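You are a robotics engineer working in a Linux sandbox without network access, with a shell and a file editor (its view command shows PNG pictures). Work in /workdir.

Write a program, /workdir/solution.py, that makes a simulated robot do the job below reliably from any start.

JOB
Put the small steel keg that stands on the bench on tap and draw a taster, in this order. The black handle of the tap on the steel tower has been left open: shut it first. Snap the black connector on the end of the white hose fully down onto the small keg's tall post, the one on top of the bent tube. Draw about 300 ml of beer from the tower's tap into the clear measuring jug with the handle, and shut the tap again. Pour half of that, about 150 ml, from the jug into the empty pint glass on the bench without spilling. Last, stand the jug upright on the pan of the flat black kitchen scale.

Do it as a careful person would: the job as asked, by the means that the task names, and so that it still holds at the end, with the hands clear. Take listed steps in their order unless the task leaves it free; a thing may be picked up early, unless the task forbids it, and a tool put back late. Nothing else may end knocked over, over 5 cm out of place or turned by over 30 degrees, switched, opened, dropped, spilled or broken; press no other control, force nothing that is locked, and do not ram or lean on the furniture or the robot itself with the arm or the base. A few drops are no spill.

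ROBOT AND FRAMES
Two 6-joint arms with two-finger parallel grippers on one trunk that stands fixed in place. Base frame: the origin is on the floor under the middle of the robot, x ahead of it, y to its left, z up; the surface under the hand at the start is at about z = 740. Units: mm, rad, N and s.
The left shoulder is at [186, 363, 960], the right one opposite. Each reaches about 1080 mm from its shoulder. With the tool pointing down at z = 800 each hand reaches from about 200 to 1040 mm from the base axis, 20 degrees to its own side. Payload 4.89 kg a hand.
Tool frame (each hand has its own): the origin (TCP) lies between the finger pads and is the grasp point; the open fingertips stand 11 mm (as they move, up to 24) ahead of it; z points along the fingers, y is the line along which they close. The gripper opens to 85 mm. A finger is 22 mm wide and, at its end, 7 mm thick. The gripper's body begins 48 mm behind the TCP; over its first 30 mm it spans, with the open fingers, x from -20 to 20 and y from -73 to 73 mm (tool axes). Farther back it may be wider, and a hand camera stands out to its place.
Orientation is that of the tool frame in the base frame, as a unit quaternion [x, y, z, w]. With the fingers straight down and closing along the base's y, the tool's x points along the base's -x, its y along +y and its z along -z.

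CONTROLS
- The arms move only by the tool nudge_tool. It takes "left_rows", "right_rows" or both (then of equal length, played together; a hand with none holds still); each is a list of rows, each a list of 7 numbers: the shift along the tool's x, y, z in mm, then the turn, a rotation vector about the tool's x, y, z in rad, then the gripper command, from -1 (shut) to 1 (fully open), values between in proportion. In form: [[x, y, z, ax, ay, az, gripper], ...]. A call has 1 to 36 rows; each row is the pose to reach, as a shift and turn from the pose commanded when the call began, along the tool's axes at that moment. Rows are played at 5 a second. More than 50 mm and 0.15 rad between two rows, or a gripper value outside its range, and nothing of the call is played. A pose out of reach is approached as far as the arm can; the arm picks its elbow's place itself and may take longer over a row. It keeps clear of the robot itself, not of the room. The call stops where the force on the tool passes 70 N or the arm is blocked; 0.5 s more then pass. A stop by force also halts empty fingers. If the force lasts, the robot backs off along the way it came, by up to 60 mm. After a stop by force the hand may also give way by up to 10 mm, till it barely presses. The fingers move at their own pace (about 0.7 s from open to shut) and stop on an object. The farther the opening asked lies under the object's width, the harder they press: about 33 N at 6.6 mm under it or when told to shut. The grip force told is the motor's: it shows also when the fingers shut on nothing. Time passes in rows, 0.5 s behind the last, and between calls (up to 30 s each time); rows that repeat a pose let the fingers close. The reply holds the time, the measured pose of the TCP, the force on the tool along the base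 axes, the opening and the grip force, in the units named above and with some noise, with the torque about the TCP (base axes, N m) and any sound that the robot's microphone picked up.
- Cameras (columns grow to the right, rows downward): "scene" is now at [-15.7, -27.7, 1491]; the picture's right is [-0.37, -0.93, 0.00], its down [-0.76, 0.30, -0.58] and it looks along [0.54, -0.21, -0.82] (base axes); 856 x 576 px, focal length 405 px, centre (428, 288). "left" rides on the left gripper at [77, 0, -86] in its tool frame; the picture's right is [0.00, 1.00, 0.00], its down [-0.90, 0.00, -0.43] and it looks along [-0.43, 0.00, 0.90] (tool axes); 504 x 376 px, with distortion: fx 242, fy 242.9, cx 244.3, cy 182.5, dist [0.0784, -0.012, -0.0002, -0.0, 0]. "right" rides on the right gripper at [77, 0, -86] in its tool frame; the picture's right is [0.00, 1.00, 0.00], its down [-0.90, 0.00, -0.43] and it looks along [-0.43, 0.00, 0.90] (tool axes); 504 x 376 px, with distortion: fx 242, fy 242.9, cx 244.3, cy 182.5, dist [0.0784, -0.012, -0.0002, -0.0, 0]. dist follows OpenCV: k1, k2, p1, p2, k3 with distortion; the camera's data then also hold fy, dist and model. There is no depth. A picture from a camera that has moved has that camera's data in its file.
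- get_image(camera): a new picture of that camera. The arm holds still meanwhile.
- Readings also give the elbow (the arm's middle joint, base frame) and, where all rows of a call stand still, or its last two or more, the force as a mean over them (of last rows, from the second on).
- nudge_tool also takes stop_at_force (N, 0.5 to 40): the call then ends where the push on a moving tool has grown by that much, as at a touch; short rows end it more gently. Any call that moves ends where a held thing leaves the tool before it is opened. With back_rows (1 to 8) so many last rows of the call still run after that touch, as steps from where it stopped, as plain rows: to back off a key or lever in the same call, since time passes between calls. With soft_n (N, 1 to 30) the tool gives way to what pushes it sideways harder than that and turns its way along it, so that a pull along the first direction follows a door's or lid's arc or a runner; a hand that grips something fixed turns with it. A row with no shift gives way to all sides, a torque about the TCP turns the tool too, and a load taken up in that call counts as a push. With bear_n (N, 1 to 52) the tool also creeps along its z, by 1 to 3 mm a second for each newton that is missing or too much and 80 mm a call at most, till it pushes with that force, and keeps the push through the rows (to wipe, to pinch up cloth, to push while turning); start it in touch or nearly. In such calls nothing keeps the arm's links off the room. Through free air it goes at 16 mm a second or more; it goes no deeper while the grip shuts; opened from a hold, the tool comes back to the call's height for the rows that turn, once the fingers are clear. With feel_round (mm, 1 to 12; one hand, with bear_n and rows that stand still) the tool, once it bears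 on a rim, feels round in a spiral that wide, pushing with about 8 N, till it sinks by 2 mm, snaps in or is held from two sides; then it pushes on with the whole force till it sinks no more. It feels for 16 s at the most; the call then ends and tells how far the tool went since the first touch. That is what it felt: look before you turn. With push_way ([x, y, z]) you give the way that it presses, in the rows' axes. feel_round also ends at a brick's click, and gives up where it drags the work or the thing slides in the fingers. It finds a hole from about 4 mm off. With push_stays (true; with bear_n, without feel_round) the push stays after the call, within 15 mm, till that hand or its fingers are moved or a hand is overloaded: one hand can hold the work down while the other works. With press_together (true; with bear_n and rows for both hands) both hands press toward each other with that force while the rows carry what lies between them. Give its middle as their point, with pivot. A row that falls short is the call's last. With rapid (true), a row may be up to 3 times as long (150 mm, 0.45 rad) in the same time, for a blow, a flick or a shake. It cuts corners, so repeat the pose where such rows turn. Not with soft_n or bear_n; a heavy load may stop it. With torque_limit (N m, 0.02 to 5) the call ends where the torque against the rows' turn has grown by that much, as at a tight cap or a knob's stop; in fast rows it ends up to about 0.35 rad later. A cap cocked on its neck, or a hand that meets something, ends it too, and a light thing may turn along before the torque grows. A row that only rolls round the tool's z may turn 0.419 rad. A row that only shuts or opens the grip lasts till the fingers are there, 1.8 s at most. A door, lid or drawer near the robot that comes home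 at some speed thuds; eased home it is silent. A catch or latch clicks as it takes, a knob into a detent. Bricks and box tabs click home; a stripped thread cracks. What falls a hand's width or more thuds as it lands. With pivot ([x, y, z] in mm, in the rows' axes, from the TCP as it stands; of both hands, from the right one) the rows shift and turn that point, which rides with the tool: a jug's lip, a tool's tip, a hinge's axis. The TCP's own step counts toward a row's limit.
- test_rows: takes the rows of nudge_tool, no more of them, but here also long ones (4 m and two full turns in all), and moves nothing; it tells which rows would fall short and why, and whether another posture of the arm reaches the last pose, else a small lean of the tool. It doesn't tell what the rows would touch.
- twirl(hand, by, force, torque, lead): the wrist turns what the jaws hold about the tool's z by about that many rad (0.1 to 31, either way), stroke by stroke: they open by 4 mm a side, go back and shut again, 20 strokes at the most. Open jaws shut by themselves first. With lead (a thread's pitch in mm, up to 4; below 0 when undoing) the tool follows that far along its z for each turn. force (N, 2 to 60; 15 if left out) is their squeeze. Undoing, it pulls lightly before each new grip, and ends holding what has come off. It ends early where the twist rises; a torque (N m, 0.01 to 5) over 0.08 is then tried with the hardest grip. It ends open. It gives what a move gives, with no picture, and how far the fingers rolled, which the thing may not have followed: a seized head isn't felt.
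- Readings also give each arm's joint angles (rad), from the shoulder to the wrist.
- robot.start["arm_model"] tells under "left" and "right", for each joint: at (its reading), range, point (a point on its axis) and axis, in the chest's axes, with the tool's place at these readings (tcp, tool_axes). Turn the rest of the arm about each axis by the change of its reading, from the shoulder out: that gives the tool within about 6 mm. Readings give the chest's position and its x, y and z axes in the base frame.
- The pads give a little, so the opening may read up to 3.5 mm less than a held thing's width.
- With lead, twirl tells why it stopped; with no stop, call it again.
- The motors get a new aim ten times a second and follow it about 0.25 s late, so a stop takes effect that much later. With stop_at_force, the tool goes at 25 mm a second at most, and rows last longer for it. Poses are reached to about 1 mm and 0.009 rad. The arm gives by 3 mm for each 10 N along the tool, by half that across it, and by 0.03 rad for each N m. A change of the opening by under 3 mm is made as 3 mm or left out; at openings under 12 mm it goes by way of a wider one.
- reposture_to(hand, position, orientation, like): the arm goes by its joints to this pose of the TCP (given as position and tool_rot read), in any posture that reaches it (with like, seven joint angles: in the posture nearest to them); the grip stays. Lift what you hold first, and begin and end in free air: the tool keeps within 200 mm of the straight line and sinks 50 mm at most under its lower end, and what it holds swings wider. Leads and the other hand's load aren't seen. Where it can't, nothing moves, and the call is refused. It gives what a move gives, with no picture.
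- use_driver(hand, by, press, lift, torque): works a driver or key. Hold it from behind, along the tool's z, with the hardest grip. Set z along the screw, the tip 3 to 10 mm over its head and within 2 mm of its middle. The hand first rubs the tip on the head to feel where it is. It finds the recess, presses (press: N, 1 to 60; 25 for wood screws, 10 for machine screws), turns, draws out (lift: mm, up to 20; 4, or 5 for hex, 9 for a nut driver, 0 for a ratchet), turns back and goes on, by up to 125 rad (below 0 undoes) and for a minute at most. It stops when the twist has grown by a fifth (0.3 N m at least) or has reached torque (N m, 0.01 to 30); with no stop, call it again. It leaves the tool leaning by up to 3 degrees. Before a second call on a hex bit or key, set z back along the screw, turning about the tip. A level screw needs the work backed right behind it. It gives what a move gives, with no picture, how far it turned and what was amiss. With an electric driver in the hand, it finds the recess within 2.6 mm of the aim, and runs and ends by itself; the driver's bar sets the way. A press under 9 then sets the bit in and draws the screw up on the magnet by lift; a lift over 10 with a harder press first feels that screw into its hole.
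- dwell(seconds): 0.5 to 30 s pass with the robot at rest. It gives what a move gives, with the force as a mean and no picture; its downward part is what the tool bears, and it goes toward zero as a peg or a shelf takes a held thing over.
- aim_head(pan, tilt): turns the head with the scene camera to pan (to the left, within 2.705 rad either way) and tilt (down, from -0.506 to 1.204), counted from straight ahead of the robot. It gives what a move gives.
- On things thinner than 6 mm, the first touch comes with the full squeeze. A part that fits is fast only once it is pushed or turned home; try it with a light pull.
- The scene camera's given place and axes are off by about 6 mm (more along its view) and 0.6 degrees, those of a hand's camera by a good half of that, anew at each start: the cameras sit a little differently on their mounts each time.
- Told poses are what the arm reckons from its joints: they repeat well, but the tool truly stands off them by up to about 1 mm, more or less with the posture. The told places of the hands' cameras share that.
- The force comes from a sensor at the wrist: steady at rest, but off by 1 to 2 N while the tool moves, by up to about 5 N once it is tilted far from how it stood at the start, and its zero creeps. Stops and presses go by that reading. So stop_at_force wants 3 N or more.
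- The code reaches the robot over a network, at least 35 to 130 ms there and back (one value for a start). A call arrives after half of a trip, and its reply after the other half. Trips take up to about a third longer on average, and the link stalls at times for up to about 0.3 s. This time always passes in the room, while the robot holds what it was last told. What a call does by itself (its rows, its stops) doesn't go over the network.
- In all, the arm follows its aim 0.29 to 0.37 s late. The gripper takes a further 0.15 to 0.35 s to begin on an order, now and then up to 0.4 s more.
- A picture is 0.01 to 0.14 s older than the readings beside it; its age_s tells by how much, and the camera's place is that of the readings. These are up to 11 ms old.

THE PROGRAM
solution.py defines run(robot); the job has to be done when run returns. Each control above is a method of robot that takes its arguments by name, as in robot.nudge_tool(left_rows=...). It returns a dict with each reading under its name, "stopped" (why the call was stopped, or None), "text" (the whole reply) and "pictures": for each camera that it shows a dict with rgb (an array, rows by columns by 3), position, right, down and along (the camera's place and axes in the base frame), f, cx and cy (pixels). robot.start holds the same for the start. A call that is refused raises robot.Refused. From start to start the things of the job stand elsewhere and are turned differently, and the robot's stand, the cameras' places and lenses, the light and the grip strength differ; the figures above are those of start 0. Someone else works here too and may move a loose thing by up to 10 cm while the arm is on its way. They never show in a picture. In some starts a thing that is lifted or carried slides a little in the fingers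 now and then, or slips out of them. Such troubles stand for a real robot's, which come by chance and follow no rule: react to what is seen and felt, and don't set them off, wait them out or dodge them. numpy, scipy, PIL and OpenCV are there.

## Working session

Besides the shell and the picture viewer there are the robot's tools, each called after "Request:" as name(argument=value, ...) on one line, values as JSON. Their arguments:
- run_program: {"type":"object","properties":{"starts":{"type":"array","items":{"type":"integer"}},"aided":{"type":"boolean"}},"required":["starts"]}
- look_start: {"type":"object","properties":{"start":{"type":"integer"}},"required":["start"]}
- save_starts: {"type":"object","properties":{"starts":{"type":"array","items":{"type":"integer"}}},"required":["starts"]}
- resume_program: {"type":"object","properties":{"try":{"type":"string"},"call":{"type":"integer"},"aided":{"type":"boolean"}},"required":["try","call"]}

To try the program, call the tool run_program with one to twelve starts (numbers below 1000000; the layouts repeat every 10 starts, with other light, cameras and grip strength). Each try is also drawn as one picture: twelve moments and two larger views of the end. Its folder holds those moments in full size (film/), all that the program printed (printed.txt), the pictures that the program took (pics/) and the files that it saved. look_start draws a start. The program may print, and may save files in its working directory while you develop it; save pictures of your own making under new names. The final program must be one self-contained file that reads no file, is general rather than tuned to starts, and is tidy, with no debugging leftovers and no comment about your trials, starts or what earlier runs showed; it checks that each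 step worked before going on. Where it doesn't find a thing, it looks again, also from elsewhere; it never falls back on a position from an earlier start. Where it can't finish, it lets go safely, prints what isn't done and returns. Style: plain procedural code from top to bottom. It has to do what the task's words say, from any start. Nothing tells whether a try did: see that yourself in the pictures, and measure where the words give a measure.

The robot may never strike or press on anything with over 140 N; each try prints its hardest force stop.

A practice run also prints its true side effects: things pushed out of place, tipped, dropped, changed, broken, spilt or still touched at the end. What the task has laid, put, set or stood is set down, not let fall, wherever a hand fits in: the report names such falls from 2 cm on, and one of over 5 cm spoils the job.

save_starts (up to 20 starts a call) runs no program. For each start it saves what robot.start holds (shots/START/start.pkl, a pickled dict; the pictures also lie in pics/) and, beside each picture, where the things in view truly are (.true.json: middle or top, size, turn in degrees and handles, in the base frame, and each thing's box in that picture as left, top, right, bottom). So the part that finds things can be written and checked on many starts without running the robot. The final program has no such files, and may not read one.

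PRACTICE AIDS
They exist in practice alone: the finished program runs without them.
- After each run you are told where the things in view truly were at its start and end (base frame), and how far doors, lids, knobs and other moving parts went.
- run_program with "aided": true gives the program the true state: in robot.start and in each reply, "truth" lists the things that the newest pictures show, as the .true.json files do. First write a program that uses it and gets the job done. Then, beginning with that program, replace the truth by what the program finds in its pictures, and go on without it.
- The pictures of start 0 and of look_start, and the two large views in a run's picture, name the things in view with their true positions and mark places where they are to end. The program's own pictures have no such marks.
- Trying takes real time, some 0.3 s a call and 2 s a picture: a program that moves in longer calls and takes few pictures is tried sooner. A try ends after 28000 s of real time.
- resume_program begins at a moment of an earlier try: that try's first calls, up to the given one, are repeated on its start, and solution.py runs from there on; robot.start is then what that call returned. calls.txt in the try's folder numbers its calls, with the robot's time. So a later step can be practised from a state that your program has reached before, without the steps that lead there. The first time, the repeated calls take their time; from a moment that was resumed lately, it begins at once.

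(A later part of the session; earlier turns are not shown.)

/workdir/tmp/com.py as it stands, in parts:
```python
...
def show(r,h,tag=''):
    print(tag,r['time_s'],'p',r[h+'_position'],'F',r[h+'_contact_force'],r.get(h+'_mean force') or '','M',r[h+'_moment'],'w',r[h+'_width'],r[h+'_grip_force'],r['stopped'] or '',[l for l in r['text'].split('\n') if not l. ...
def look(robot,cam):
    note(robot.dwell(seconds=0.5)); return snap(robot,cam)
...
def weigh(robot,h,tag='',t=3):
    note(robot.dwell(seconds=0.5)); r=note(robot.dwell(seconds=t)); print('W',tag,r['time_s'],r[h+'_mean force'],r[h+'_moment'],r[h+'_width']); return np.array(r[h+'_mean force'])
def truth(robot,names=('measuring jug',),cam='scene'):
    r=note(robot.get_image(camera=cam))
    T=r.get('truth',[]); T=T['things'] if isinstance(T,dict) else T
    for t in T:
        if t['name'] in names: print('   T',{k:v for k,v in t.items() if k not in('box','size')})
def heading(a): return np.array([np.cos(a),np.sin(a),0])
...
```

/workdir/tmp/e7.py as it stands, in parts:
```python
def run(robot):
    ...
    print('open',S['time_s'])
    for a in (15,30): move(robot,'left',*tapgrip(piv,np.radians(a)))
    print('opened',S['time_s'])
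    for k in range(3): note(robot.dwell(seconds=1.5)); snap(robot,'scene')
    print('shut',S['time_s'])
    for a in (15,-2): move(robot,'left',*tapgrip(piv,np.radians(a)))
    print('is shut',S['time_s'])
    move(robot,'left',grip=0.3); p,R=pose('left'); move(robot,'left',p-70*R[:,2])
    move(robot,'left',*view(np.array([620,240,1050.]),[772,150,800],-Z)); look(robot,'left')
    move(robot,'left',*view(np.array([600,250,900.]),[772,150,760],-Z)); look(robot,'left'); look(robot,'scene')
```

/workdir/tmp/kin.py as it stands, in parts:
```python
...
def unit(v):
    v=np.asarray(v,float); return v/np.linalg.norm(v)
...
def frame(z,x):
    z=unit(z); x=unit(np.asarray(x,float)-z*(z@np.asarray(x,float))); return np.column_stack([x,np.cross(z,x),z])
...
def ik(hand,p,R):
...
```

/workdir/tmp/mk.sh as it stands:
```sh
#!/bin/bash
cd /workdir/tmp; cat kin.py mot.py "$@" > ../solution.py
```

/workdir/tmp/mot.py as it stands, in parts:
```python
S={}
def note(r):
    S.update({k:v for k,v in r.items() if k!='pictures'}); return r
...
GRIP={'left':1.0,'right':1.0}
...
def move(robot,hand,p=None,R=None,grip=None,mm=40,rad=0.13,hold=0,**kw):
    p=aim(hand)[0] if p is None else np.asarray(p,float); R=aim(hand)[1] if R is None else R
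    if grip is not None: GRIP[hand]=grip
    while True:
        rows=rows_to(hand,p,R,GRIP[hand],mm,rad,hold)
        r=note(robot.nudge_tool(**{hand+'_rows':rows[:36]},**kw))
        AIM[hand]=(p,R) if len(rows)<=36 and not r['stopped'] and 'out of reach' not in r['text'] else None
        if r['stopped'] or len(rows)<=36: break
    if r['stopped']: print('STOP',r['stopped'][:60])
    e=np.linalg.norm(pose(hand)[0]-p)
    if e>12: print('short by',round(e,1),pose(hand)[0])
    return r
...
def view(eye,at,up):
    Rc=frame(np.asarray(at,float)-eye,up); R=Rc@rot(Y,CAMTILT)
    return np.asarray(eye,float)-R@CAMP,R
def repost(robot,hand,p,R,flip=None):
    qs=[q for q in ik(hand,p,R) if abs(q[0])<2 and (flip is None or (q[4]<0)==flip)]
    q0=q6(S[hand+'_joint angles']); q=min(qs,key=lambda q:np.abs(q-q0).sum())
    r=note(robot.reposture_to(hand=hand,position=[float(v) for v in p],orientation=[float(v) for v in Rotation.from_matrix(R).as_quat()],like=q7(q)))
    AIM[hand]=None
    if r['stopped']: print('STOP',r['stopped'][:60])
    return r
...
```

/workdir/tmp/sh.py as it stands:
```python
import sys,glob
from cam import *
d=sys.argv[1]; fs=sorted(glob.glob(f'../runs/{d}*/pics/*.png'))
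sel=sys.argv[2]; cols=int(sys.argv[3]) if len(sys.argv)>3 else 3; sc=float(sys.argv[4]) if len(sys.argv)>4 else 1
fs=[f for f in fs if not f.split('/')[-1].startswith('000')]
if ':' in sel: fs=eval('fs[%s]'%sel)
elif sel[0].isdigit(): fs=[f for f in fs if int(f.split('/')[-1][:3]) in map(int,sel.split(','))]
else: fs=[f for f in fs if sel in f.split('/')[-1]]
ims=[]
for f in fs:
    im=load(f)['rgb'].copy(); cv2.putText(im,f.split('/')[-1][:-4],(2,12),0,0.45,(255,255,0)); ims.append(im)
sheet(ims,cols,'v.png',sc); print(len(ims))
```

View /workdir/runs/013_start1/film.png

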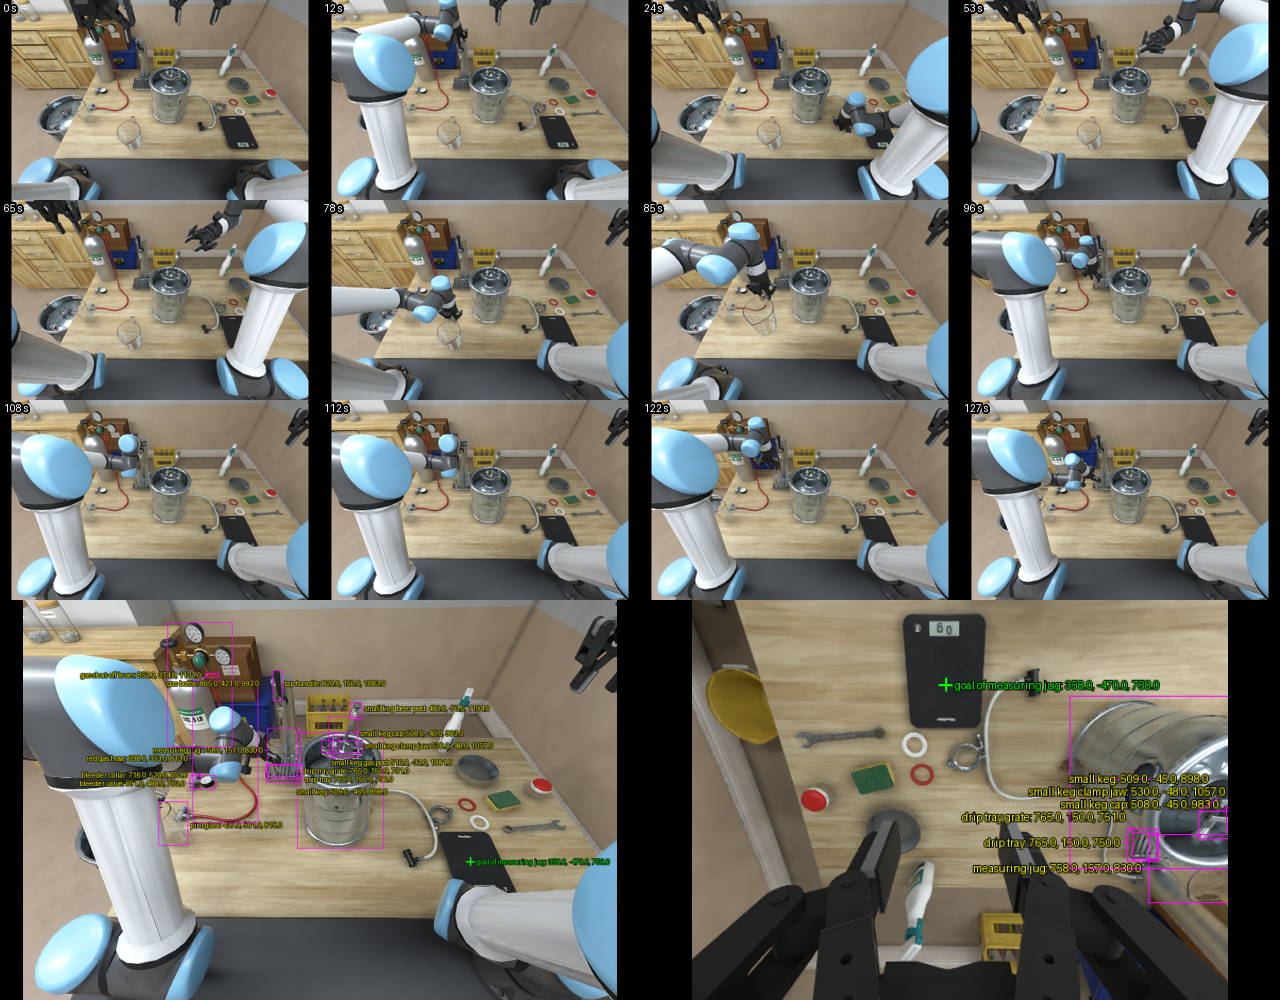

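```bash
cd /workdir/tmp; cat ../runs/013_start1/calls.txt | head -30; python3 sh.py 013 : 3 0.7; cat ../runs/013_start1/printed.txt | head -3
```

```text
1 1.9 s nudge_tool
2 4.4 s nudge_tool
3 5.8 s nudge_tool
4 7.5 s nudge_tool
5 8.8 s nudge_tool
6 10.1 s nudge_tool
7 12.2 s nudge_tool
8 13.4 s nudge_tool
9 16.1 s nudge_tool
10 17.8 s nudge_tool
11 21.5 s nudge_tool
12 23.6 s nudge_tool
13 25.6 s nudge_tool
14 27.4 s nudge_tool
15 30.7 s nudge_tool
16 32.7 s nudge_tool
17 33.7 s dwell
18 33.8 s get_image
19 35.3 s nudge_tool
20 52.9 s nudge_tool
21 56.6 s nudge_tool
22 60.3 s nudge_tool
23 63.1 s nudge_tool
24 64.2 s nudge_tool
25 65.3 s dwell
26 65.3 s get_image
27 68.7 s nudge_tool
28 72.6 s reposture_to
29 74.3 s nudge_tool
30 76.0 s nudge_tool
9
STOP stopped in row 6 (right hand): the held thing left the tool;
feel 52.9 p [483.5, -88.6, 1223.8] F [-3.7, 1.9, 9.4] [-3.17, -0.41, 9.21] M [-0.03, 0.02, -0.08] w 0.0 27.9  ['the right tool went since the first touch: [1.6, -2.1, 0.1]']
depth -2.092635849273528
```

View /workdir/tmp/v.png

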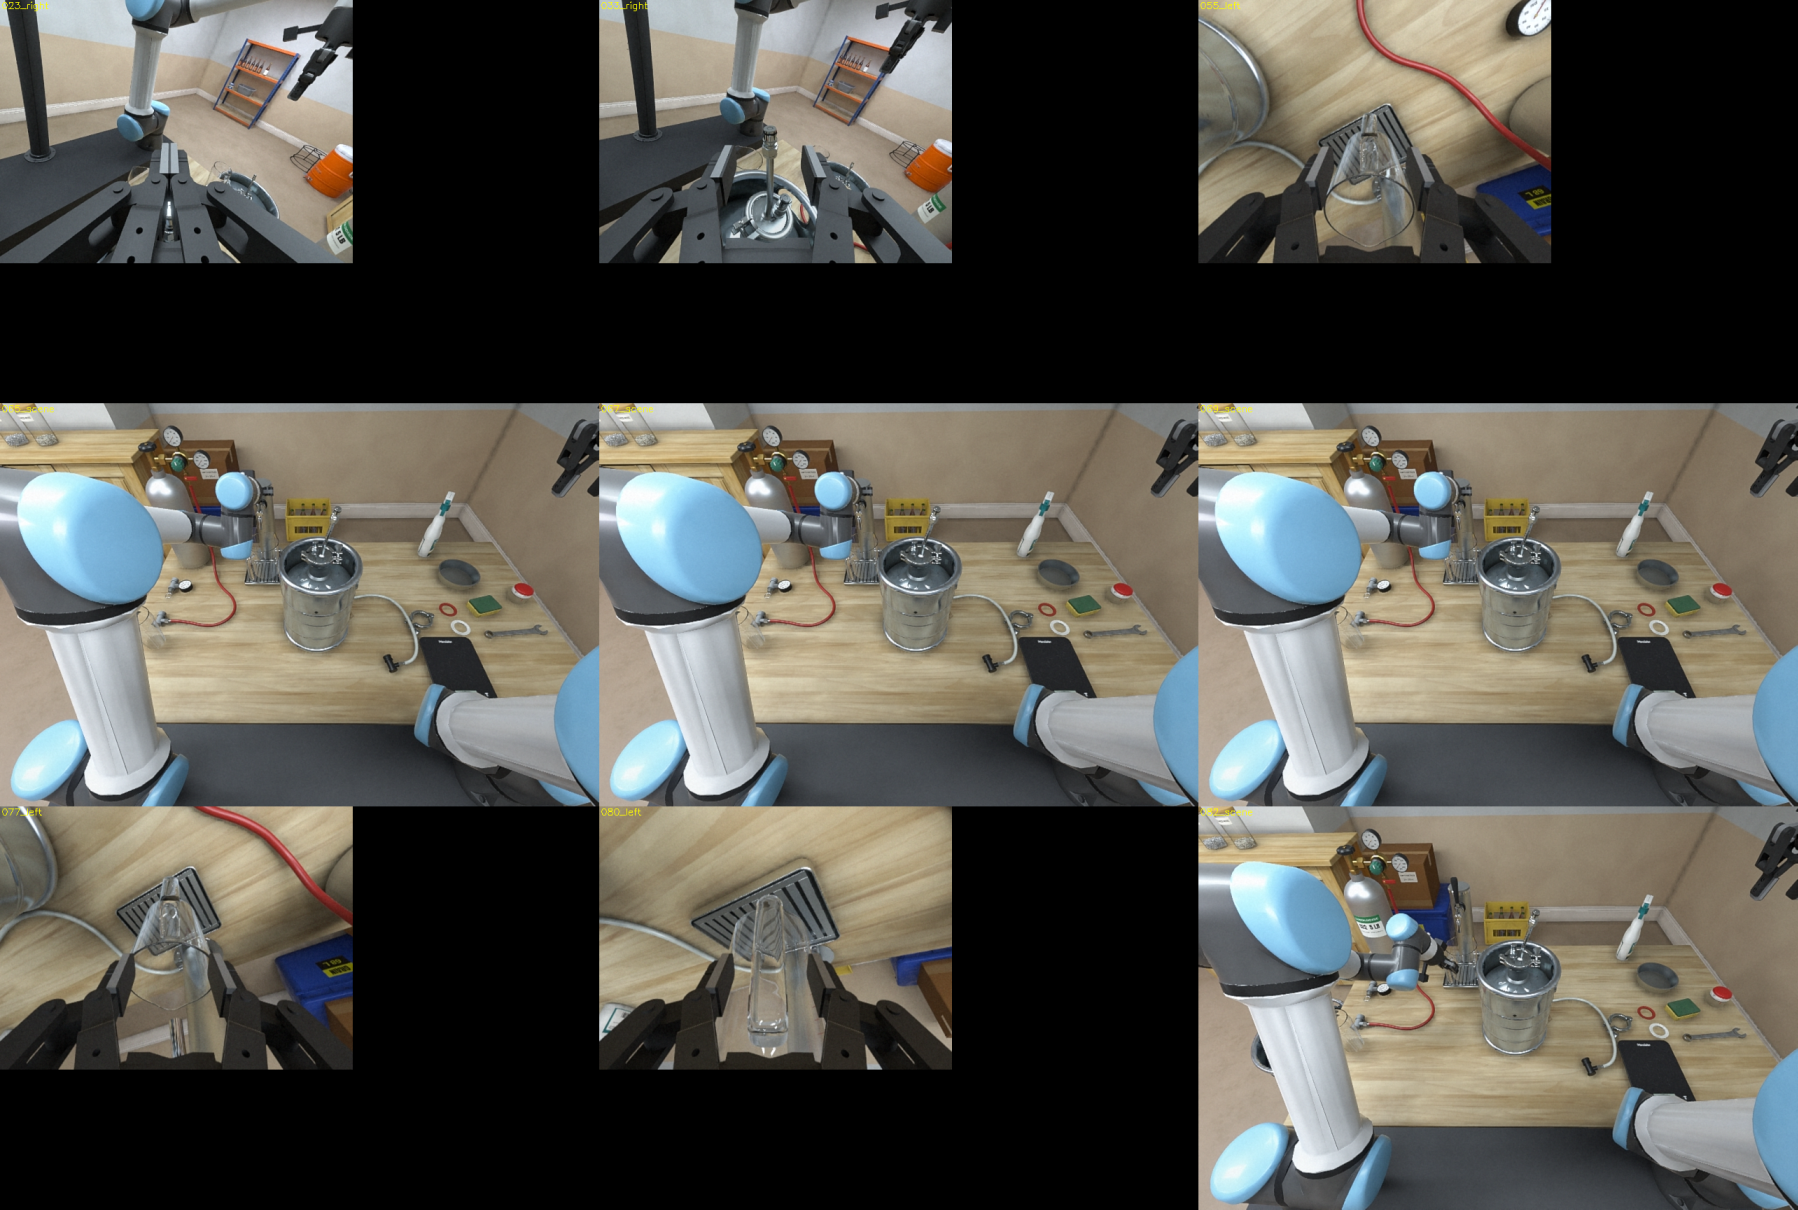

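```bash
cd /workdir/runs; grep -l "left the tool" */printed.txt; for i in 006 007 008 009 010; do echo == $i; head -c 600 ${i}_start1/printed.txt; done; ls 013_start1; sed -n 10,16p 007_start1/calls.txt
```

```text
013_start1/printed.txt
== 006
feel 52.1 p [480.5, -90.6, 1221.2] F [-0.5, -0.8, 7.1] [-2.91, -0.28, 8.06] M [-0.15, -0.13, 0.04] w 26.4 38.1  ['the right tool went since the first touch: [-1.7, -4.7, -2.1]']
depth -0.6184844589896387
[array([ 0.342,  0.023,  2.365,  2.388,  1.571, -2.852]), array([ 0.342,  0.424,  1.833, -0.885, -1.571,  0.289])]
W free 75.9 [0.76, -0.16, 0.27] [0.06, 0.09, 0.0] 55.7
shut 77.9 p [370.8, 166.8, 856.5] F [0.2, -0.2, 0.8] [0.19, -0.27, 0.47] M [0.03, 0.04, 0.02] w 22.0 38.0  
   T {'name': 'measuring jug', 'centre': [295.0, 172.0, 813.0], 'yaw': -4.0, 'tilt': 0, 'foot_top_z': [740.0, 885.0], == 007
short by 5.2 [ 482.  -86. 1223.]
(0, 0) d-1.7(-0.4,-0.0) F6(-0,-2) | d-1.4(-0.3,0.1) F23(1,-3) 26.4
short by 6.7 [ 482.3  -85.6 1225.4]
short by 4.9 [ 483.3  -84.7 1223.2]
(2, 0) d-1.4(1.3,0.0) F5(1,0) | d-1.0(1.4,0.2) F23(1,-3) 26.4
short by 6.4 [ 484.1  -84.3 1226.4]
short by 4.8 [ 480.5  -86.6 1222.1]
(-2, 0) d-1.0(-1.9,0.5) F2(-1,1) | d-0.8(-2.0,0.6) F21(0,-0) 26.4
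short by 5.2 [ 480.7  -87.7 1226.2]
short by 4.5 [ 480.7  -83.9 1222.3]
(0, 2) d-0.8(0.1,2.3) F0(-1,-0) | d-0.5(-0.1,2.5) F20(5,-0) 26.4
short by 4.3 [ 480.   -85.6 1227.3]
short by 4.4 [ 483.3  -87.  1222.3]
(0, -2) d-0.8(-0.2,== 008
[0.731 0.62  0.285] [-0.643  0.766 -0.018]
[-0.417  0.736 -0.533] [-0.643  0.766 -0.018]
== 009
 36.9 p [481.1, -87.0, 1228.4] F [-1.8, 0.9, 0.7] [-1.88, 0.81, 0.8] M [-0.24, -0.17, -0.01] w 26.4 37.6  
 38.6 p [481.1, -87.0, 1228.4] F [-1.8, 0.9, 0.5] [-1.88, 0.8, 0.77] M [-0.22, -0.16, -0.02] w 26.4 37.9  
 40.3 p [481.1, -87.0, 1228.4] F [-1.8, 0.9, 0.8] [-1.89, 0.79, 0.77] M [-0.25, -0.18, -0.01] w 26.4 37.7  
 41.9 p [481.1, -87.0, 1228.4] F [-1.9, 0.9, 0.7] [-1.9, 0.8, 0.77] M [-0.23, -0.16, -0.02] w 26.4 38.2  
 43.6 p [481.1, -87.0, 1228.4] F [-1.9, 0.9, 0.6] [-1.91, 0.81, 0.76] M [-0.22, -0.16, -0.02] w 26.4 37.8  
 45.2 p [481.1, -87.0, 1228.4] F [-1.9, 0.7, 0.8] [-1.95, 0.78, == 010
(0.5, 0.5) -1.8(0.8,0.5) F0(-0,0) | -1.7(0.6,0.6) F8(3,-0) | -1.8(0.6,0.6) F12(2,1) | -1.7(0.5,0.6) F16(2,-2) | -1.4(0.6,0.6) F23(5,-2) 26.4
(1, 1) -1.7(1.1,1.1) F1(-0,-1) | -1.6(1.0,1.2) F4(0,-1) | -1.6(1.0,1.1) F9(0,-0) | -1.6(0.9,1.2) F17(1,-3) | -1.5(0.9,1.3) F20(3,-3) 26.4
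(0, 1) -2.0(-0.5,0.6) F1(0,-0) | -1.4(-0.2,0.7) F7(-1,-0) | -1.4(-0.2,0.7) F10(-1,-1) | -1.3(-0.3,0.9) F18(3,-2) | -1.3(-0.3,0.8) F22(4,-2) 26.4
(1, 0) -1.4(1.0,-0.4) F1(0,-1) | -1.5(0.9,-0.4) F5(2,-1) | -1.4(0.9,-0.4) F12(3,-1) | -1.3(0.9,-0.4) F16(2,-2) | -1.3(0.9,-0.4) F20(4,-3) | -0.4(1.1,-0.4) F24(4,-2) 26.4
(-1, 1calls.txt
film
film.png
pics
printed.txt
solution.py
10 17.5 s nudge_tool
11 21.2 s nudge_tool
12 23.5 s nudge_tool
13 25.5 s nudge_tool
14 27.4 s nudge_tool
15 30.7 s nudge_tool
16 32.6 s nudge_tool
```

```bash
cd /workdir/tmp; python3 - <<'EOF'
s=open('e7.py').read()
i=s.index("    move(robot,'left',*view(np.array([620,240,1050.])")
s=s[:i]+"    move(robot,'left',[640,225,1100],frame(-Z,heading(2.6))); look(robot,'left'); look(robot,'scene')\n    move(robot,'left',[640,225,950],frame(-Z,heading(2.6))); look(robot,'left')\n"
open('e7.py','w').write(s)
EOF
./mk.sh com.py e7.py
```

```text
(no output)
```

Request:
run_program(starts=[1], aided=true)

```text
start 1: the program ran to its end; ended at 116 s after 66 calls; force stops 0; side effects: none; picture: runs/014_start1/film.png
truly, at the start (base frame, mm): tap handle middle [788.0, 150.0, 1074.0], turned to 32.0 degrees (shut 0.0, open 32.0); small keg beer post middle [480.0, -70.0, 1194.0], turned to 0.0 degrees (shut 0.0, open 180.0); measuring jug middle [295.0, 171.0, 812.0], turned -3.0 degrees; pint glass middle [437.0, 501.0, 815.0], turned 180.0 degrees; kitchen scale pan top [358.0, -470.0, 758.0], turned -90.0 degrees; small keg gas post middle [516.0, -32.0, 1081.0], turned to 0.0 degrees (shut 0.0, open 180.0); small keg clamp middle [492.0, -45.0, 1057.0], turned -98.0 degrees; small keg clamp swing bolt middle [507.0, -91.0, 1057.0], turned to 0.1 degrees (shut 0.0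, open 95.0); small keg clamp jaw middle [530.0, -48.0, 1057.0], turned to -0.2 degrees (shut 0.0, open 115.0); small keg clamp wing nut middle [538.0, -96.0, 1057.0], turned to 4.8 degrees (shut 0.0, open 2520.0); small keg cap middle [508.0, -45.0, 983.0], turned 0.0 degrees
truly, at the end (base frame, mm): tap handle middle [820.0, 150.0, 1083.0], turned to 0.0 degrees (shut 0.0, open 32.0); small keg beer post middle [480.0, -70.0, 1194.0], turned to 0.0 degrees (shut 0.0, open 180.0); measuring jug middle [760.0, 157.0, 830.0], turned 150.0 degrees; pint glass middle [437.0, 501.0, 815.0], turned 180.0 degrees; kitchen scale pan top [358.0, -470.0, 758.0], turned -90.0 degrees; red gas hose middle [698.0, 353.0, 813.0]; drip tray grate middle [765.0, 150.0, 751.0], turned -90.0 degrees; drip tray middle [765.0, 150.0, 750.0], turned -90.0 degrees; gas shut-off lever middle [852.0, 374.0, 1101.0], turned to 0.0 degrees (shut 0.0, open 90.0); small keg middle [509.0, -45.0, 898.0], turned 0.0 degrees; small keg clamp jaw middle [530.0, -48.0, 1057.0], turned to -0.2 degrees (shut 0.0, open 115.0); small keg cap middle [508.0, -45.0, 983.0], turned 0.0 degrees; small keg gas post middle [516.0, -32.0, 1081.0], turned to 0.0 degrees (shut 0.0, open 180.0); beer line middle [606.0, -83.0, 907.0]; regulator knob middle [825.0, 388.0, 1155.0], turned to 0.0 degrees (shut 0.0, open 300.0); small keg clamp middle [492.0, -45.0, 1057.0], turned -98.0 degrees
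truly, parts that move: tap handle turns from 0 (shut) to 32 (open) degrees: 32 at the start, -0 to 32 on the way, 0 at the end; small keg beer post turns from 0 (shut) to 180 (open) degrees: 0 at the start, 0 to 0 on the way, 0 at the end; small keg gas post turns from 0 (shut) to 180 (open) degrees: 0 at the start, 0 to 0 on the way, 0 at the end; small keg clamp swing bolt turns from 0 (shut) to 95 (open) degrees: 0.1 at the start, 0.1 to 0.2 on the way, 0.2 at the end; small keg clamp jaw turns from 0 (shut) to 115 (open) degrees: -0.2 at the start, -0.2 to -0.2 on the way, -0.2 at the end; small keg clamp wing nut turns from 0 (shut) to 2520 (open) degrees: 4.8 at the start, 4.8 to 5.4 on the way, 5.4 at the end; regulator knob turns from 0 (shut) to 300 (open) degrees: 0 at the start, 0 to 0 on the way, 0 at the end; gas shut-off lever turns from 0 (shut) to 90 (open) degrees: 0 at the start, 0 to 0 on the way, 0 at the end
feel 41.7 p [486.1, -81.0, 1203.0] F [-2.5, 1.4, 2.2] [-2.32, 0.02, 5.49] M [-0.16, -0.13, 0.1] w 26.0 37.1 stopped in row 10 (right hand): it sank and bears again, or is held from two sides; the commanded pose is now the measured one ['the right tool went since the first touch: [5.2, 5.2, -22.2]', 'heard: snap', 'stopped in row 10 (right hand): it sank and bears again, or is held from two sides; the commanded pose is now the measured one']
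depth 19.47734261488371
push 45.4 p [486.1, -81.0, 1202.7] F [-4.5, -2.0, 25.1] [-4.22, -2.0, 23.87] M [0.03, -0.08, 0.13] w 26.0 38.0  
depth 19.706918500166395
push 49.1 p [486.2, -81.0, 1202.7] F [-4.4, -2.2, 25.3] [-4.34, -2.21, 25.86] M [0.0, -0.1, 0.11] w 26.0 37.5  
depth 19.729879499589728
 66.8 p [372.2, 167.1, 857.3] F [0.0, -0.4, 0.4] [0.19, -0.22, 0.56] M [0.06, 0.0, 0.01] w 22.0 37.8  
W empty 73.1 [0.01, 0.09, -2.16] [-0.03, -0.16, -0.02] 22.0
STOP stopped in row 1 (left hand): the force on the tool changed 
open 94.5
opened 97.1
shut 103.5
is shut 106.3
```

```bash
cd /workdir/tmp; python3 sh.py 014 right 2 1; cp v.png v1.png; python3 sh.py 014 left 3 1.2
```

```text
2
3
```

View /workdir/tmp/v1.png

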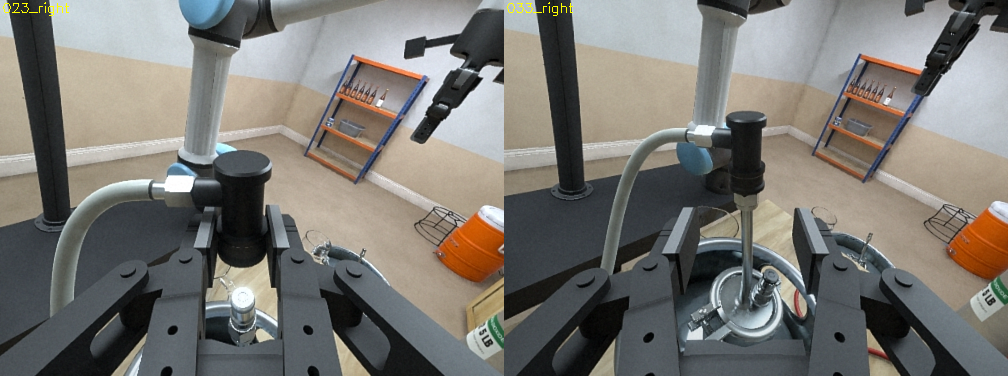

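View /workdir/tmp/v.png

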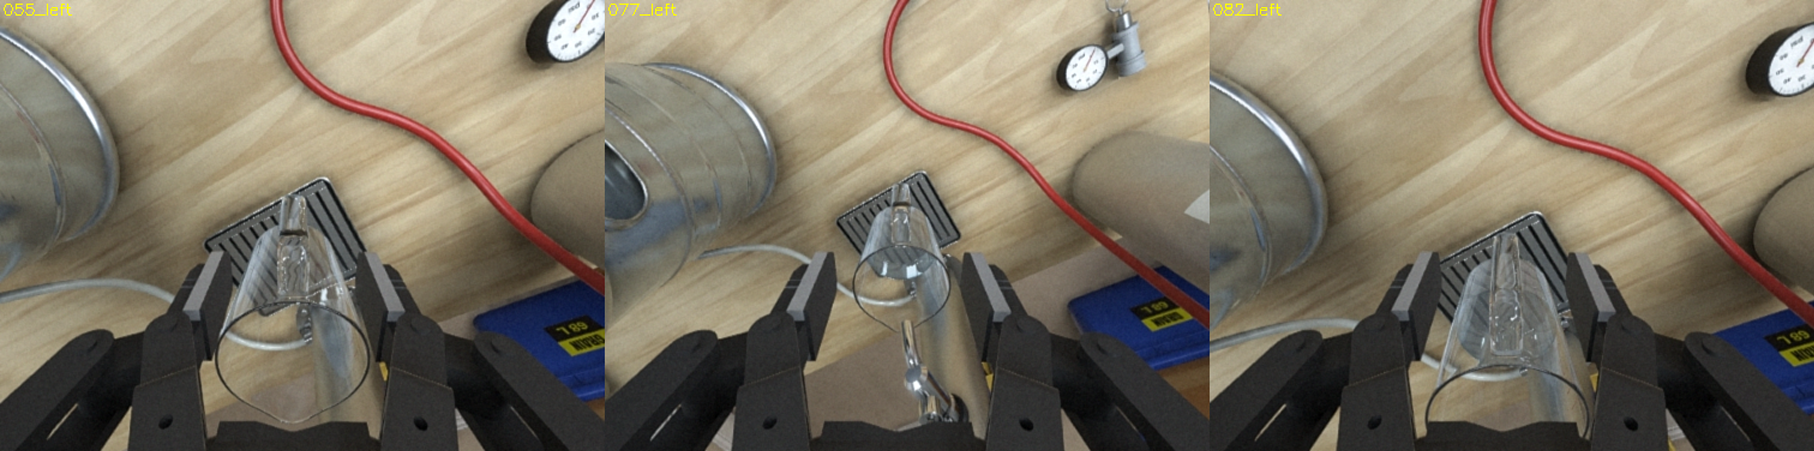

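```bash
cd /workdir/tmp; cat > e8.py <<'EOF'
def hold(ax,a): return ax+92*heading(a)+[0,0,117],frame(-Z,heading(a))
def run(robot):
    note(robot.start); GRIP['left']=1
    b=np.radians(150); tray=np.array([772,150,758.])
    move(robot,'left',[560,300,1050],frame(-Z,heading(2.6)))
    d=unit([200,-170,0])
    R=frame(d-0.45*Z,Z)
    repost(robot,'left',tray-d*190+[0,0,200],R); look(robot,'left')
    move(robot,'left',tray-d*190+[0,0,70],frame(d-0.2*Z,Z)); look(robot,'left')
    move(robot,'left',tray-d*190+[0,0,200],R)
    p,R=hold(tray,b)
    repost(robot,'left',p+[-60,60,200],R)
    move(robot,'left',p+[0,0,70],R,grip=0.3); move(robot,'left',p,R,mm=15,hold=2); weigh(robot,'left','free')
    show(move(robot,'left',p,R,grip=-1,hold=2),'left','shut'); look(robot,'left')
    move(robot,'left',p+[0,0,15],R,mm=5); weigh(robot,'left','full'); truth(robot); look(robot,'left')
    move(robot,'left',*hold(np.array([660,200,790.]),b),mm=20); weigh(robot,'left','full'); truth(robot)
    move(robot,'left',*hold(np.array([500,250,850.]),b),mm=20); weigh(robot,'left','full'); truth(robot); weigh(robot,'left','full',10); truth(robot); look(robot,'left')
EOF
./mk.sh com.py e8.py
```

```text
(no output)
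```

Request:
resume_program(try="014_start1", call=66, aided=true)

```text
start 1: the program ran to its end; ended at 176 s after 35 calls; force stops 0; side effects: jug tipped; spilled 68 ml or g; jug is still touched; something was spilt; picture: runs/015_start1/film.png
truly, at the start (base frame, mm): tap handle middle [788.0, 150.0, 1074.0], turned to 32.0 degrees (shut 0.0, open 32.0); small keg beer post middle [480.0, -70.0, 1194.0], turned to 0.0 degrees (shut 0.0, open 180.0); measuring jug middle [295.0, 171.0, 812.0], turned -3.0 degrees; pint glass middle [437.0, 501.0, 815.0], turned 180.0 degrees; kitchen scale pan top [358.0, -470.0, 758.0], turned -90.0 degrees; small keg gas post middle [516.0, -32.0, 1081.0], turned to 0.0 degrees (shut 0.0, open 180.0); small keg clamp middle [492.0, -45.0, 1057.0], turned -98.0 degrees; small keg clamp swing bolt middle [507.0, -91.0, 1057.0], turned to 0.1 degrees (shut 0.0, open 95.0); small keg clamp jaw middle [530.0, -48.0, 1057.0], turned to -0.2 degrees (shut 0.0, open 115.0); small keg clamp wing nut middle [538.0, -96.0, 1057.0], turned to 4.8 degrees (shut 0.0, open 2520.0); small keg cap middle [508.0, -45.0, 983.0], turned 0.0 degrees
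truly, at the end (base frame, mm): tap handle middle [820.0, 150.0, 1083.0], turned to 0.0 degrees (shut 0.0, open 32.0); small keg beer post middle [480.0, -70.0, 1194.0], turned to 0.0 degrees (shut 0.0, open 180.0); measuring jug middle [439.0, 285.0, 865.0], turned 149.0 degrees; pint glass middle [437.0, 501.0, 815.0], turned -180.0 degrees; kitchen scale pan top [358.0, -470.0, 758.0], turned -90.0 degrees; red gas hose middle [683.0, 355.0, 814.0]; grey gas disconnect middle [527.0, 503.0, 753.0], turned -100.0 degrees; grey gas disconnect collar middle [547.0, 514.0, 753.0], slid to -0.0 (shut 0.0, open 4.0); small keg clamp middle [492.0, -45.0, 1057.0], turned -98.0 degrees; small keg cap middle [508.0, -45.0, 983.0], turned 0.0 degrees; small keg gas post middle [516.0, -32.0, 1081.0], turned to 0.0 degrees (shut 0.0, open 180.0); small keg middle [509.0, -45.0, 898.0], turned 0.0 degrees; small keg clamp jaw middle [530.0, -48.0, 1057.0], turned to -0.2 degrees (shut 0.0, open 115.0); bleeder pull ring middle [641.0, 520.0, 753.0], slid to -0.0 (shut 0.0, open 5.0); black beer disconnect middle [462.0, -80.0, 1213.0], turned -154.0 degrees; bleeder valve middle [691.0, 488.0, 753.0], turned -90.0 degrees
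truly, parts that move: tap handle turns from 0 (shut) to 32 (open) degrees: 32 at the start, -0 to 32 on the way, 0 at the end; small keg beer post turns from 0 (shut) to 180 (open) degrees: 0 at the start, 0 to 0 on the way, 0 at the end; small keg gas post turns from 0 (shut) to 180 (open) degrees: 0 at the start, 0 to 0 on the way, 0 at the end; small keg clamp swing bolt turns from 0 (shut) to 95 (open) degrees: 0.1 at the start, 0.1 to 0.2 on the way, 0.2 at the end; small keg clamp jaw turns from 0 (shut) to 115 (open) degrees: -0.2 at the start, -0.2 to -0.2 on the way, -0.2 at the end; small keg clamp wing nut turns from 0 (shut) to 2520 (open) degrees: 4.8 at the start, 4.8 to 5.4 on the way, 5.4 at the end; regulator knob turns from 0 (shut) to 300 (open) degrees: 0 at the start, 0 to 0 on the way, 0 at the end; gas shut-off lever turns from 0 (shut) to 90 (open) degrees: 0 at the start, 0 to 0 on the way, 0 at the end
STOP stopped in row 4 (left hand): the arm was blocked (hand on s
short by 29.9 [629.4 272.6 857.8]
W free 138.3 [0.15, -0.55, 0.04] [0.1, 0.01, 0.0] 55.3
shut 140.3 p [692.2, 195.7, 874.6] F [0.1, -0.1, 0.0] [0.18, -0.29, 0.02] M [0.08, 0.01, 0.0] w 22.0 37.4  ['hardest press of base, trunk or arm so far: 55 N', 'stops so far: 1']
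W full 147.4 [0.24, -0.53, -3.77] [0.11, 0.09, -0.02] 22.0
   T {'name': 'measuring jug', 'centre': [757.0, 158.0, 837.0], 'yaw': 150.0, 'tilt': 6, 'foot_top_z': [755.0, 919.0], 'handles': [[689.0, 198.0, 853.0]]}
W full 155.4 [0.59, -0.39, -2.88] [0.12, 0.16, -0.01] 22.0
   T {'name': 'measuring jug', 'centre': [632.0, 215.0, 832.0], 'yaw': 149.0, 'tilt': 24, 'foot_top_z': [730.0, 934.0], 'handles': [[572.0, 251.0, 871.0]]}
W full 162.7 [0.81, -0.19, -5.65] [0.09, 0.2, -0.03] 22.0
   T {'name': 'measuring jug', 'centre': [439.0, 285.0, 865.0], 'yaw': 149.0, 'tilt': 56, 'foot_top_z': [752.0, 978.0], 'handles': [[406.0, 305.0, 936.0]]}
W full 174.5 [0.8, -0.25, -5.52] [0.13, 0.19, -0.03] 22.0
   T {'name': 'measuring jug', 'centre': [439.0, 285.0, 865.0], 'yaw': 149.0, 'tilt': 56, 'foot_top_z': [752.0, 978.0], 'handles': [[406.0, 305.0, 936.0]]}
```

```bash
cd /workdir/tmp; python3 sh.py 015 left 3 1.2; grep -a STOP ../runs/015_start1/printed.txt
```

```text
6
STOP stopped in row 4 (left hand): the arm was blocked (hand on s
```

View /workdir/tmp/v.png

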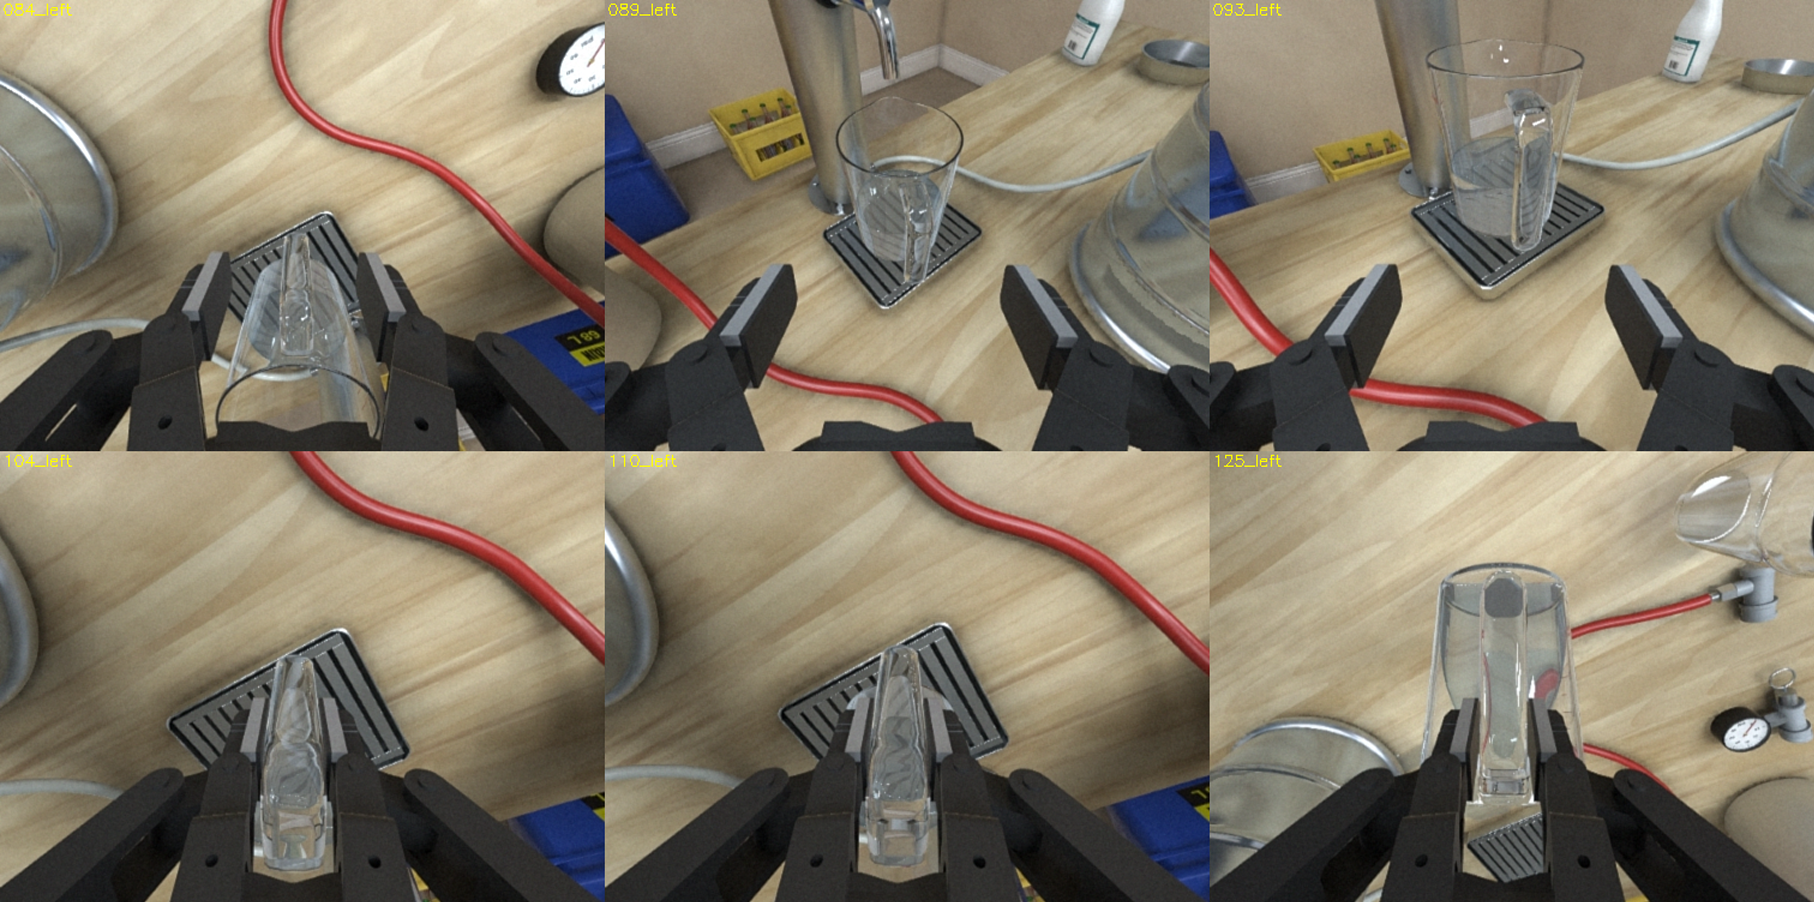

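```bash
cd /workdir/tmp; sed -i "s/print('STOP',r\['stopped'\]\[:60\])/print('STOP',r['stopped'][:160])/" mot.py; cat > e8.py <<'EOF'
def hold(ax,a,side=1,rad=79): 
    h=heading(a); return ax+rad*h+[0,0,113],frame(-Z,side*np.cross(Z,h))
def run(robot):
    note(robot.start); GRIP['left']=1
    b=np.radians(150); tray=np.array([773,150,758.])
    move(robot,'left',[620,240,1050],frame(-Z,heading(2.6)))
    p,R=hold(tray,b,1); print(ik('left',p,R),S['left_joint angles'])
    move(robot,'left',p+[-40,25,130],R,grip=0.5); look(robot,'left')
    move(robot,'left',p+[-20,12,65],R); look(robot,'left')
    move(robot,'left',p+[0,0,58],R,mm=10,hold=1); look(robot,'left')
    move(robot,'left',p,R,mm=10,hold=2); weigh(robot,'left','free'); look(robot,'left')
    show(move(robot,'left',p,R,grip=-1,hold=2),'left','shut'); look(robot,'left'); truth(robot)
    move(robot,'left',p+[0,0,15],R,mm=5); weigh(robot,'left','full'); truth(robot); look(robot,'left')
    move(robot,'left',*hold(np.array([660,200,790.]),b),mm=20); weigh(robot,'left','full'); truth(robot)
    move(robot,'left',*hold(np.array([500,250,850.]),b),mm=20); weigh(robot,'left','full'); truth(robot); weigh(robot,'left','full',10); truth(robot); look(robot,'left')
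EOF
./mk.sh com.py e8.py
```

```text
(no output)
```

Request:
resume_program(try="014_start1", call=66, aided=true)

```text
start 1: the program ran to its end; ended at 175 s after 38 calls; force stops 0; side effects: jug is still touched; picture: runs/016_start1/film.png
truly, at the start (base frame, mm): tap handle middle [788.0, 150.0, 1074.0], turned to 32.0 degrees (shut 0.0, open 32.0); small keg beer post middle [480.0, -70.0, 1194.0], turned to 0.0 degrees (shut 0.0, open 180.0); measuring jug middle [295.0, 171.0, 812.0], turned -3.0 degrees; pint glass middle [437.0, 501.0, 815.0], turned 180.0 degrees; kitchen scale pan top [358.0, -470.0, 758.0], turned -90.0 degrees; small keg gas post middle [516.0, -32.0, 1081.0], turned to 0.0 degrees (shut 0.0, open 180.0); small keg clamp middle [492.0, -45.0, 1057.0], turned -98.0 degrees; small keg clamp swing bolt middle [507.0, -91.0, 1057.0], turned to 0.1 degrees (shut 0.0, open 95.0); small keg clamp jaw middle [530.0, -48.0, 1057.0], turned to -0.2 degrees (shut 0.0, open 115.0); small keg clamp wing nut middle [538.0, -96.0, 1057.0], turned to 4.8 degrees (shut 0.0, open 2520.0); small keg cap middle [508.0, -45.0, 983.0], turned 0.0 degrees
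truly, at the end (base frame, mm): tap handle middle [820.0, 150.0, 1083.0], turned to 0.0 degrees (shut 0.0, open 32.0); small keg beer post middle [480.0, -70.0, 1194.0], turned to 0.0 degrees (shut 0.0, open 180.0); measuring jug middle [484.0, 259.0, 921.0], turned 149.0 degrees; pint glass middle [437.0, 501.0, 815.0], turned 180.0 degrees; kitchen scale pan top [358.0, -470.0, 758.0], turned -90.0 degrees; red gas hose middle [698.0, 353.0, 813.0]; grey gas disconnect middle [529.0, 500.0, 753.0], turned -90.0 degrees; grey gas disconnect collar middle [546.0, 515.0, 753.0], slid to -0.0 (shut 0.0, open 4.0); small keg clamp middle [492.0, -45.0, 1057.0], turned -98.0 degrees; small keg cap middle [508.0, -45.0, 983.0], turned 0.0 degrees; small keg gas post middle [516.0, -32.0, 1081.0], turned to 0.0 degrees (shut 0.0, open 180.0); small keg middle [509.0, -45.0, 898.0], turned 0.0 degrees; small keg clamp jaw middle [530.0, -48.0, 1057.0], turned to -0.2 degrees (shut 0.0, open 115.0); black beer disconnect middle [462.0, -80.0, 1213.0], turned -154.0 degrees; black beer disconnect collar middle [479.0, -71.0, 1200.0], slid to -0.0 (shut 0.0, open 4.0); small keg clamp swing bolt middle [507.0, -91.0, 1057.0], turned to 0.2 degrees (shut 0.0, open 95.0)
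truly, parts that move: tap handle turns from 0 (shut) to 32 (open) degrees: 32 at the start, 0 to 32 on the way, 0 at the end; small keg beer post turns from 0 (shut) to 180 (open) degrees: 0 at the start, 0 to 0 on the way, 0 at the end; small keg gas post turns from 0 (shut) to 180 (open) degrees: 0 at the start, 0 to 0 on the way, 0 at the end; small keg clamp swing bolt turns from 0 (shut) to 95 (open) degrees: 0.1 at the start, 0.1 to 0.2 on the way, 0.2 at the end; small keg clamp jaw turns from 0 (shut) to 115 (open) degrees: -0.2 at the start, -0.2 to -0.2 on the way, -0.2 at the end; small keg clamp wing nut turns from 0 (shut) to 2520 (open) degrees: 4.8 at the start, 4.8 to 5.4 on the way, 5.4 at the end; gas shut-off lever turns from 0 (shut) to 90 (open) degrees: 0 at the start, 0 to 0 on the way, 0 at the end; regulator knob turns from 0 (shut) to 300 (open) degrees: 0 at the start, 0 to 0 on the way, 0 at the end
[array([0.146, 0.586, 1.524, 2.11 , 1.571, 1.194]), array([-2.601, -1.639,  0.55 , -1.089,  1.571, -1.554])] [0.082, 0.211, 0.0, 1.574, 1.789, 1.573, -0.466]
W free 134.1 [0.23, -0.35, 0.14] [0.01, 0.05, -0.01] 64.4
shut 137.6 p [704.0, 188.7, 871.3] F [-0.4, 0.0, 2.6] [-0.2, -0.17, 1.9] M [-0.14, -0.11, -0.06] w 49.2 37.5  
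   T {'name': 'measuring jug', 'centre': [757.0, 158.0, 830.0], 'yaw': 149.0, 'tilt': 0, 'foot_top_z': [758.0, 903.0], 'handles': [[688.0, 199.0, 838.0]]}
W full 146.1 [-0.09, -0.8, -6.57] [0.32, 0.34, -0.01] 48.8
   T {'name': 'measuring jug', 'centre': [757.0, 159.0, 843.0], 'yaw': 149.0, 'tilt': 2, 'foot_top_z': [768.0, 918.0], 'handles': [[688.0, 200.0, 853.0]]}
W full 155.0 [0.73, -0.72, -6.02] [0.3, 0.47, -0.01] 48.8
   T {'name': 'measuring jug', 'centre': [644.0, 210.0, 861.0], 'yaw': 149.0, 'tilt': 2, 'foot_top_z': [786.0, 936.0], 'handles': [[575.0, 250.0, 870.0]]}
W full 162.3 [0.44, -0.46, -5.79] [0.27, 0.44, -0.01] 48.8
   T {'name': 'measuring jug', 'centre': [484.0, 259.0, 921.0], 'yaw': 149.0, 'tilt': 2, 'foot_top_z': [846.0, 996.0], 'handles': [[415.0, 300.0, 930.0]]}
W full 174.0 [0.42, -0.5, -5.76] [0.31, 0.45, -0.01] 48.8
   T {'name': 'measuring jug', 'centre': [484.0, 259.0, 921.0], 'yaw': 149.0, 'tilt': 2, 'foot_top_z': [845.0, 996.0], 'handles': [[415.0, 300.0, 930.0]]}
```

```bash
cd /workdir/tmp; python3 sh.py 016 1: 4 0.95
```

```text
12
```

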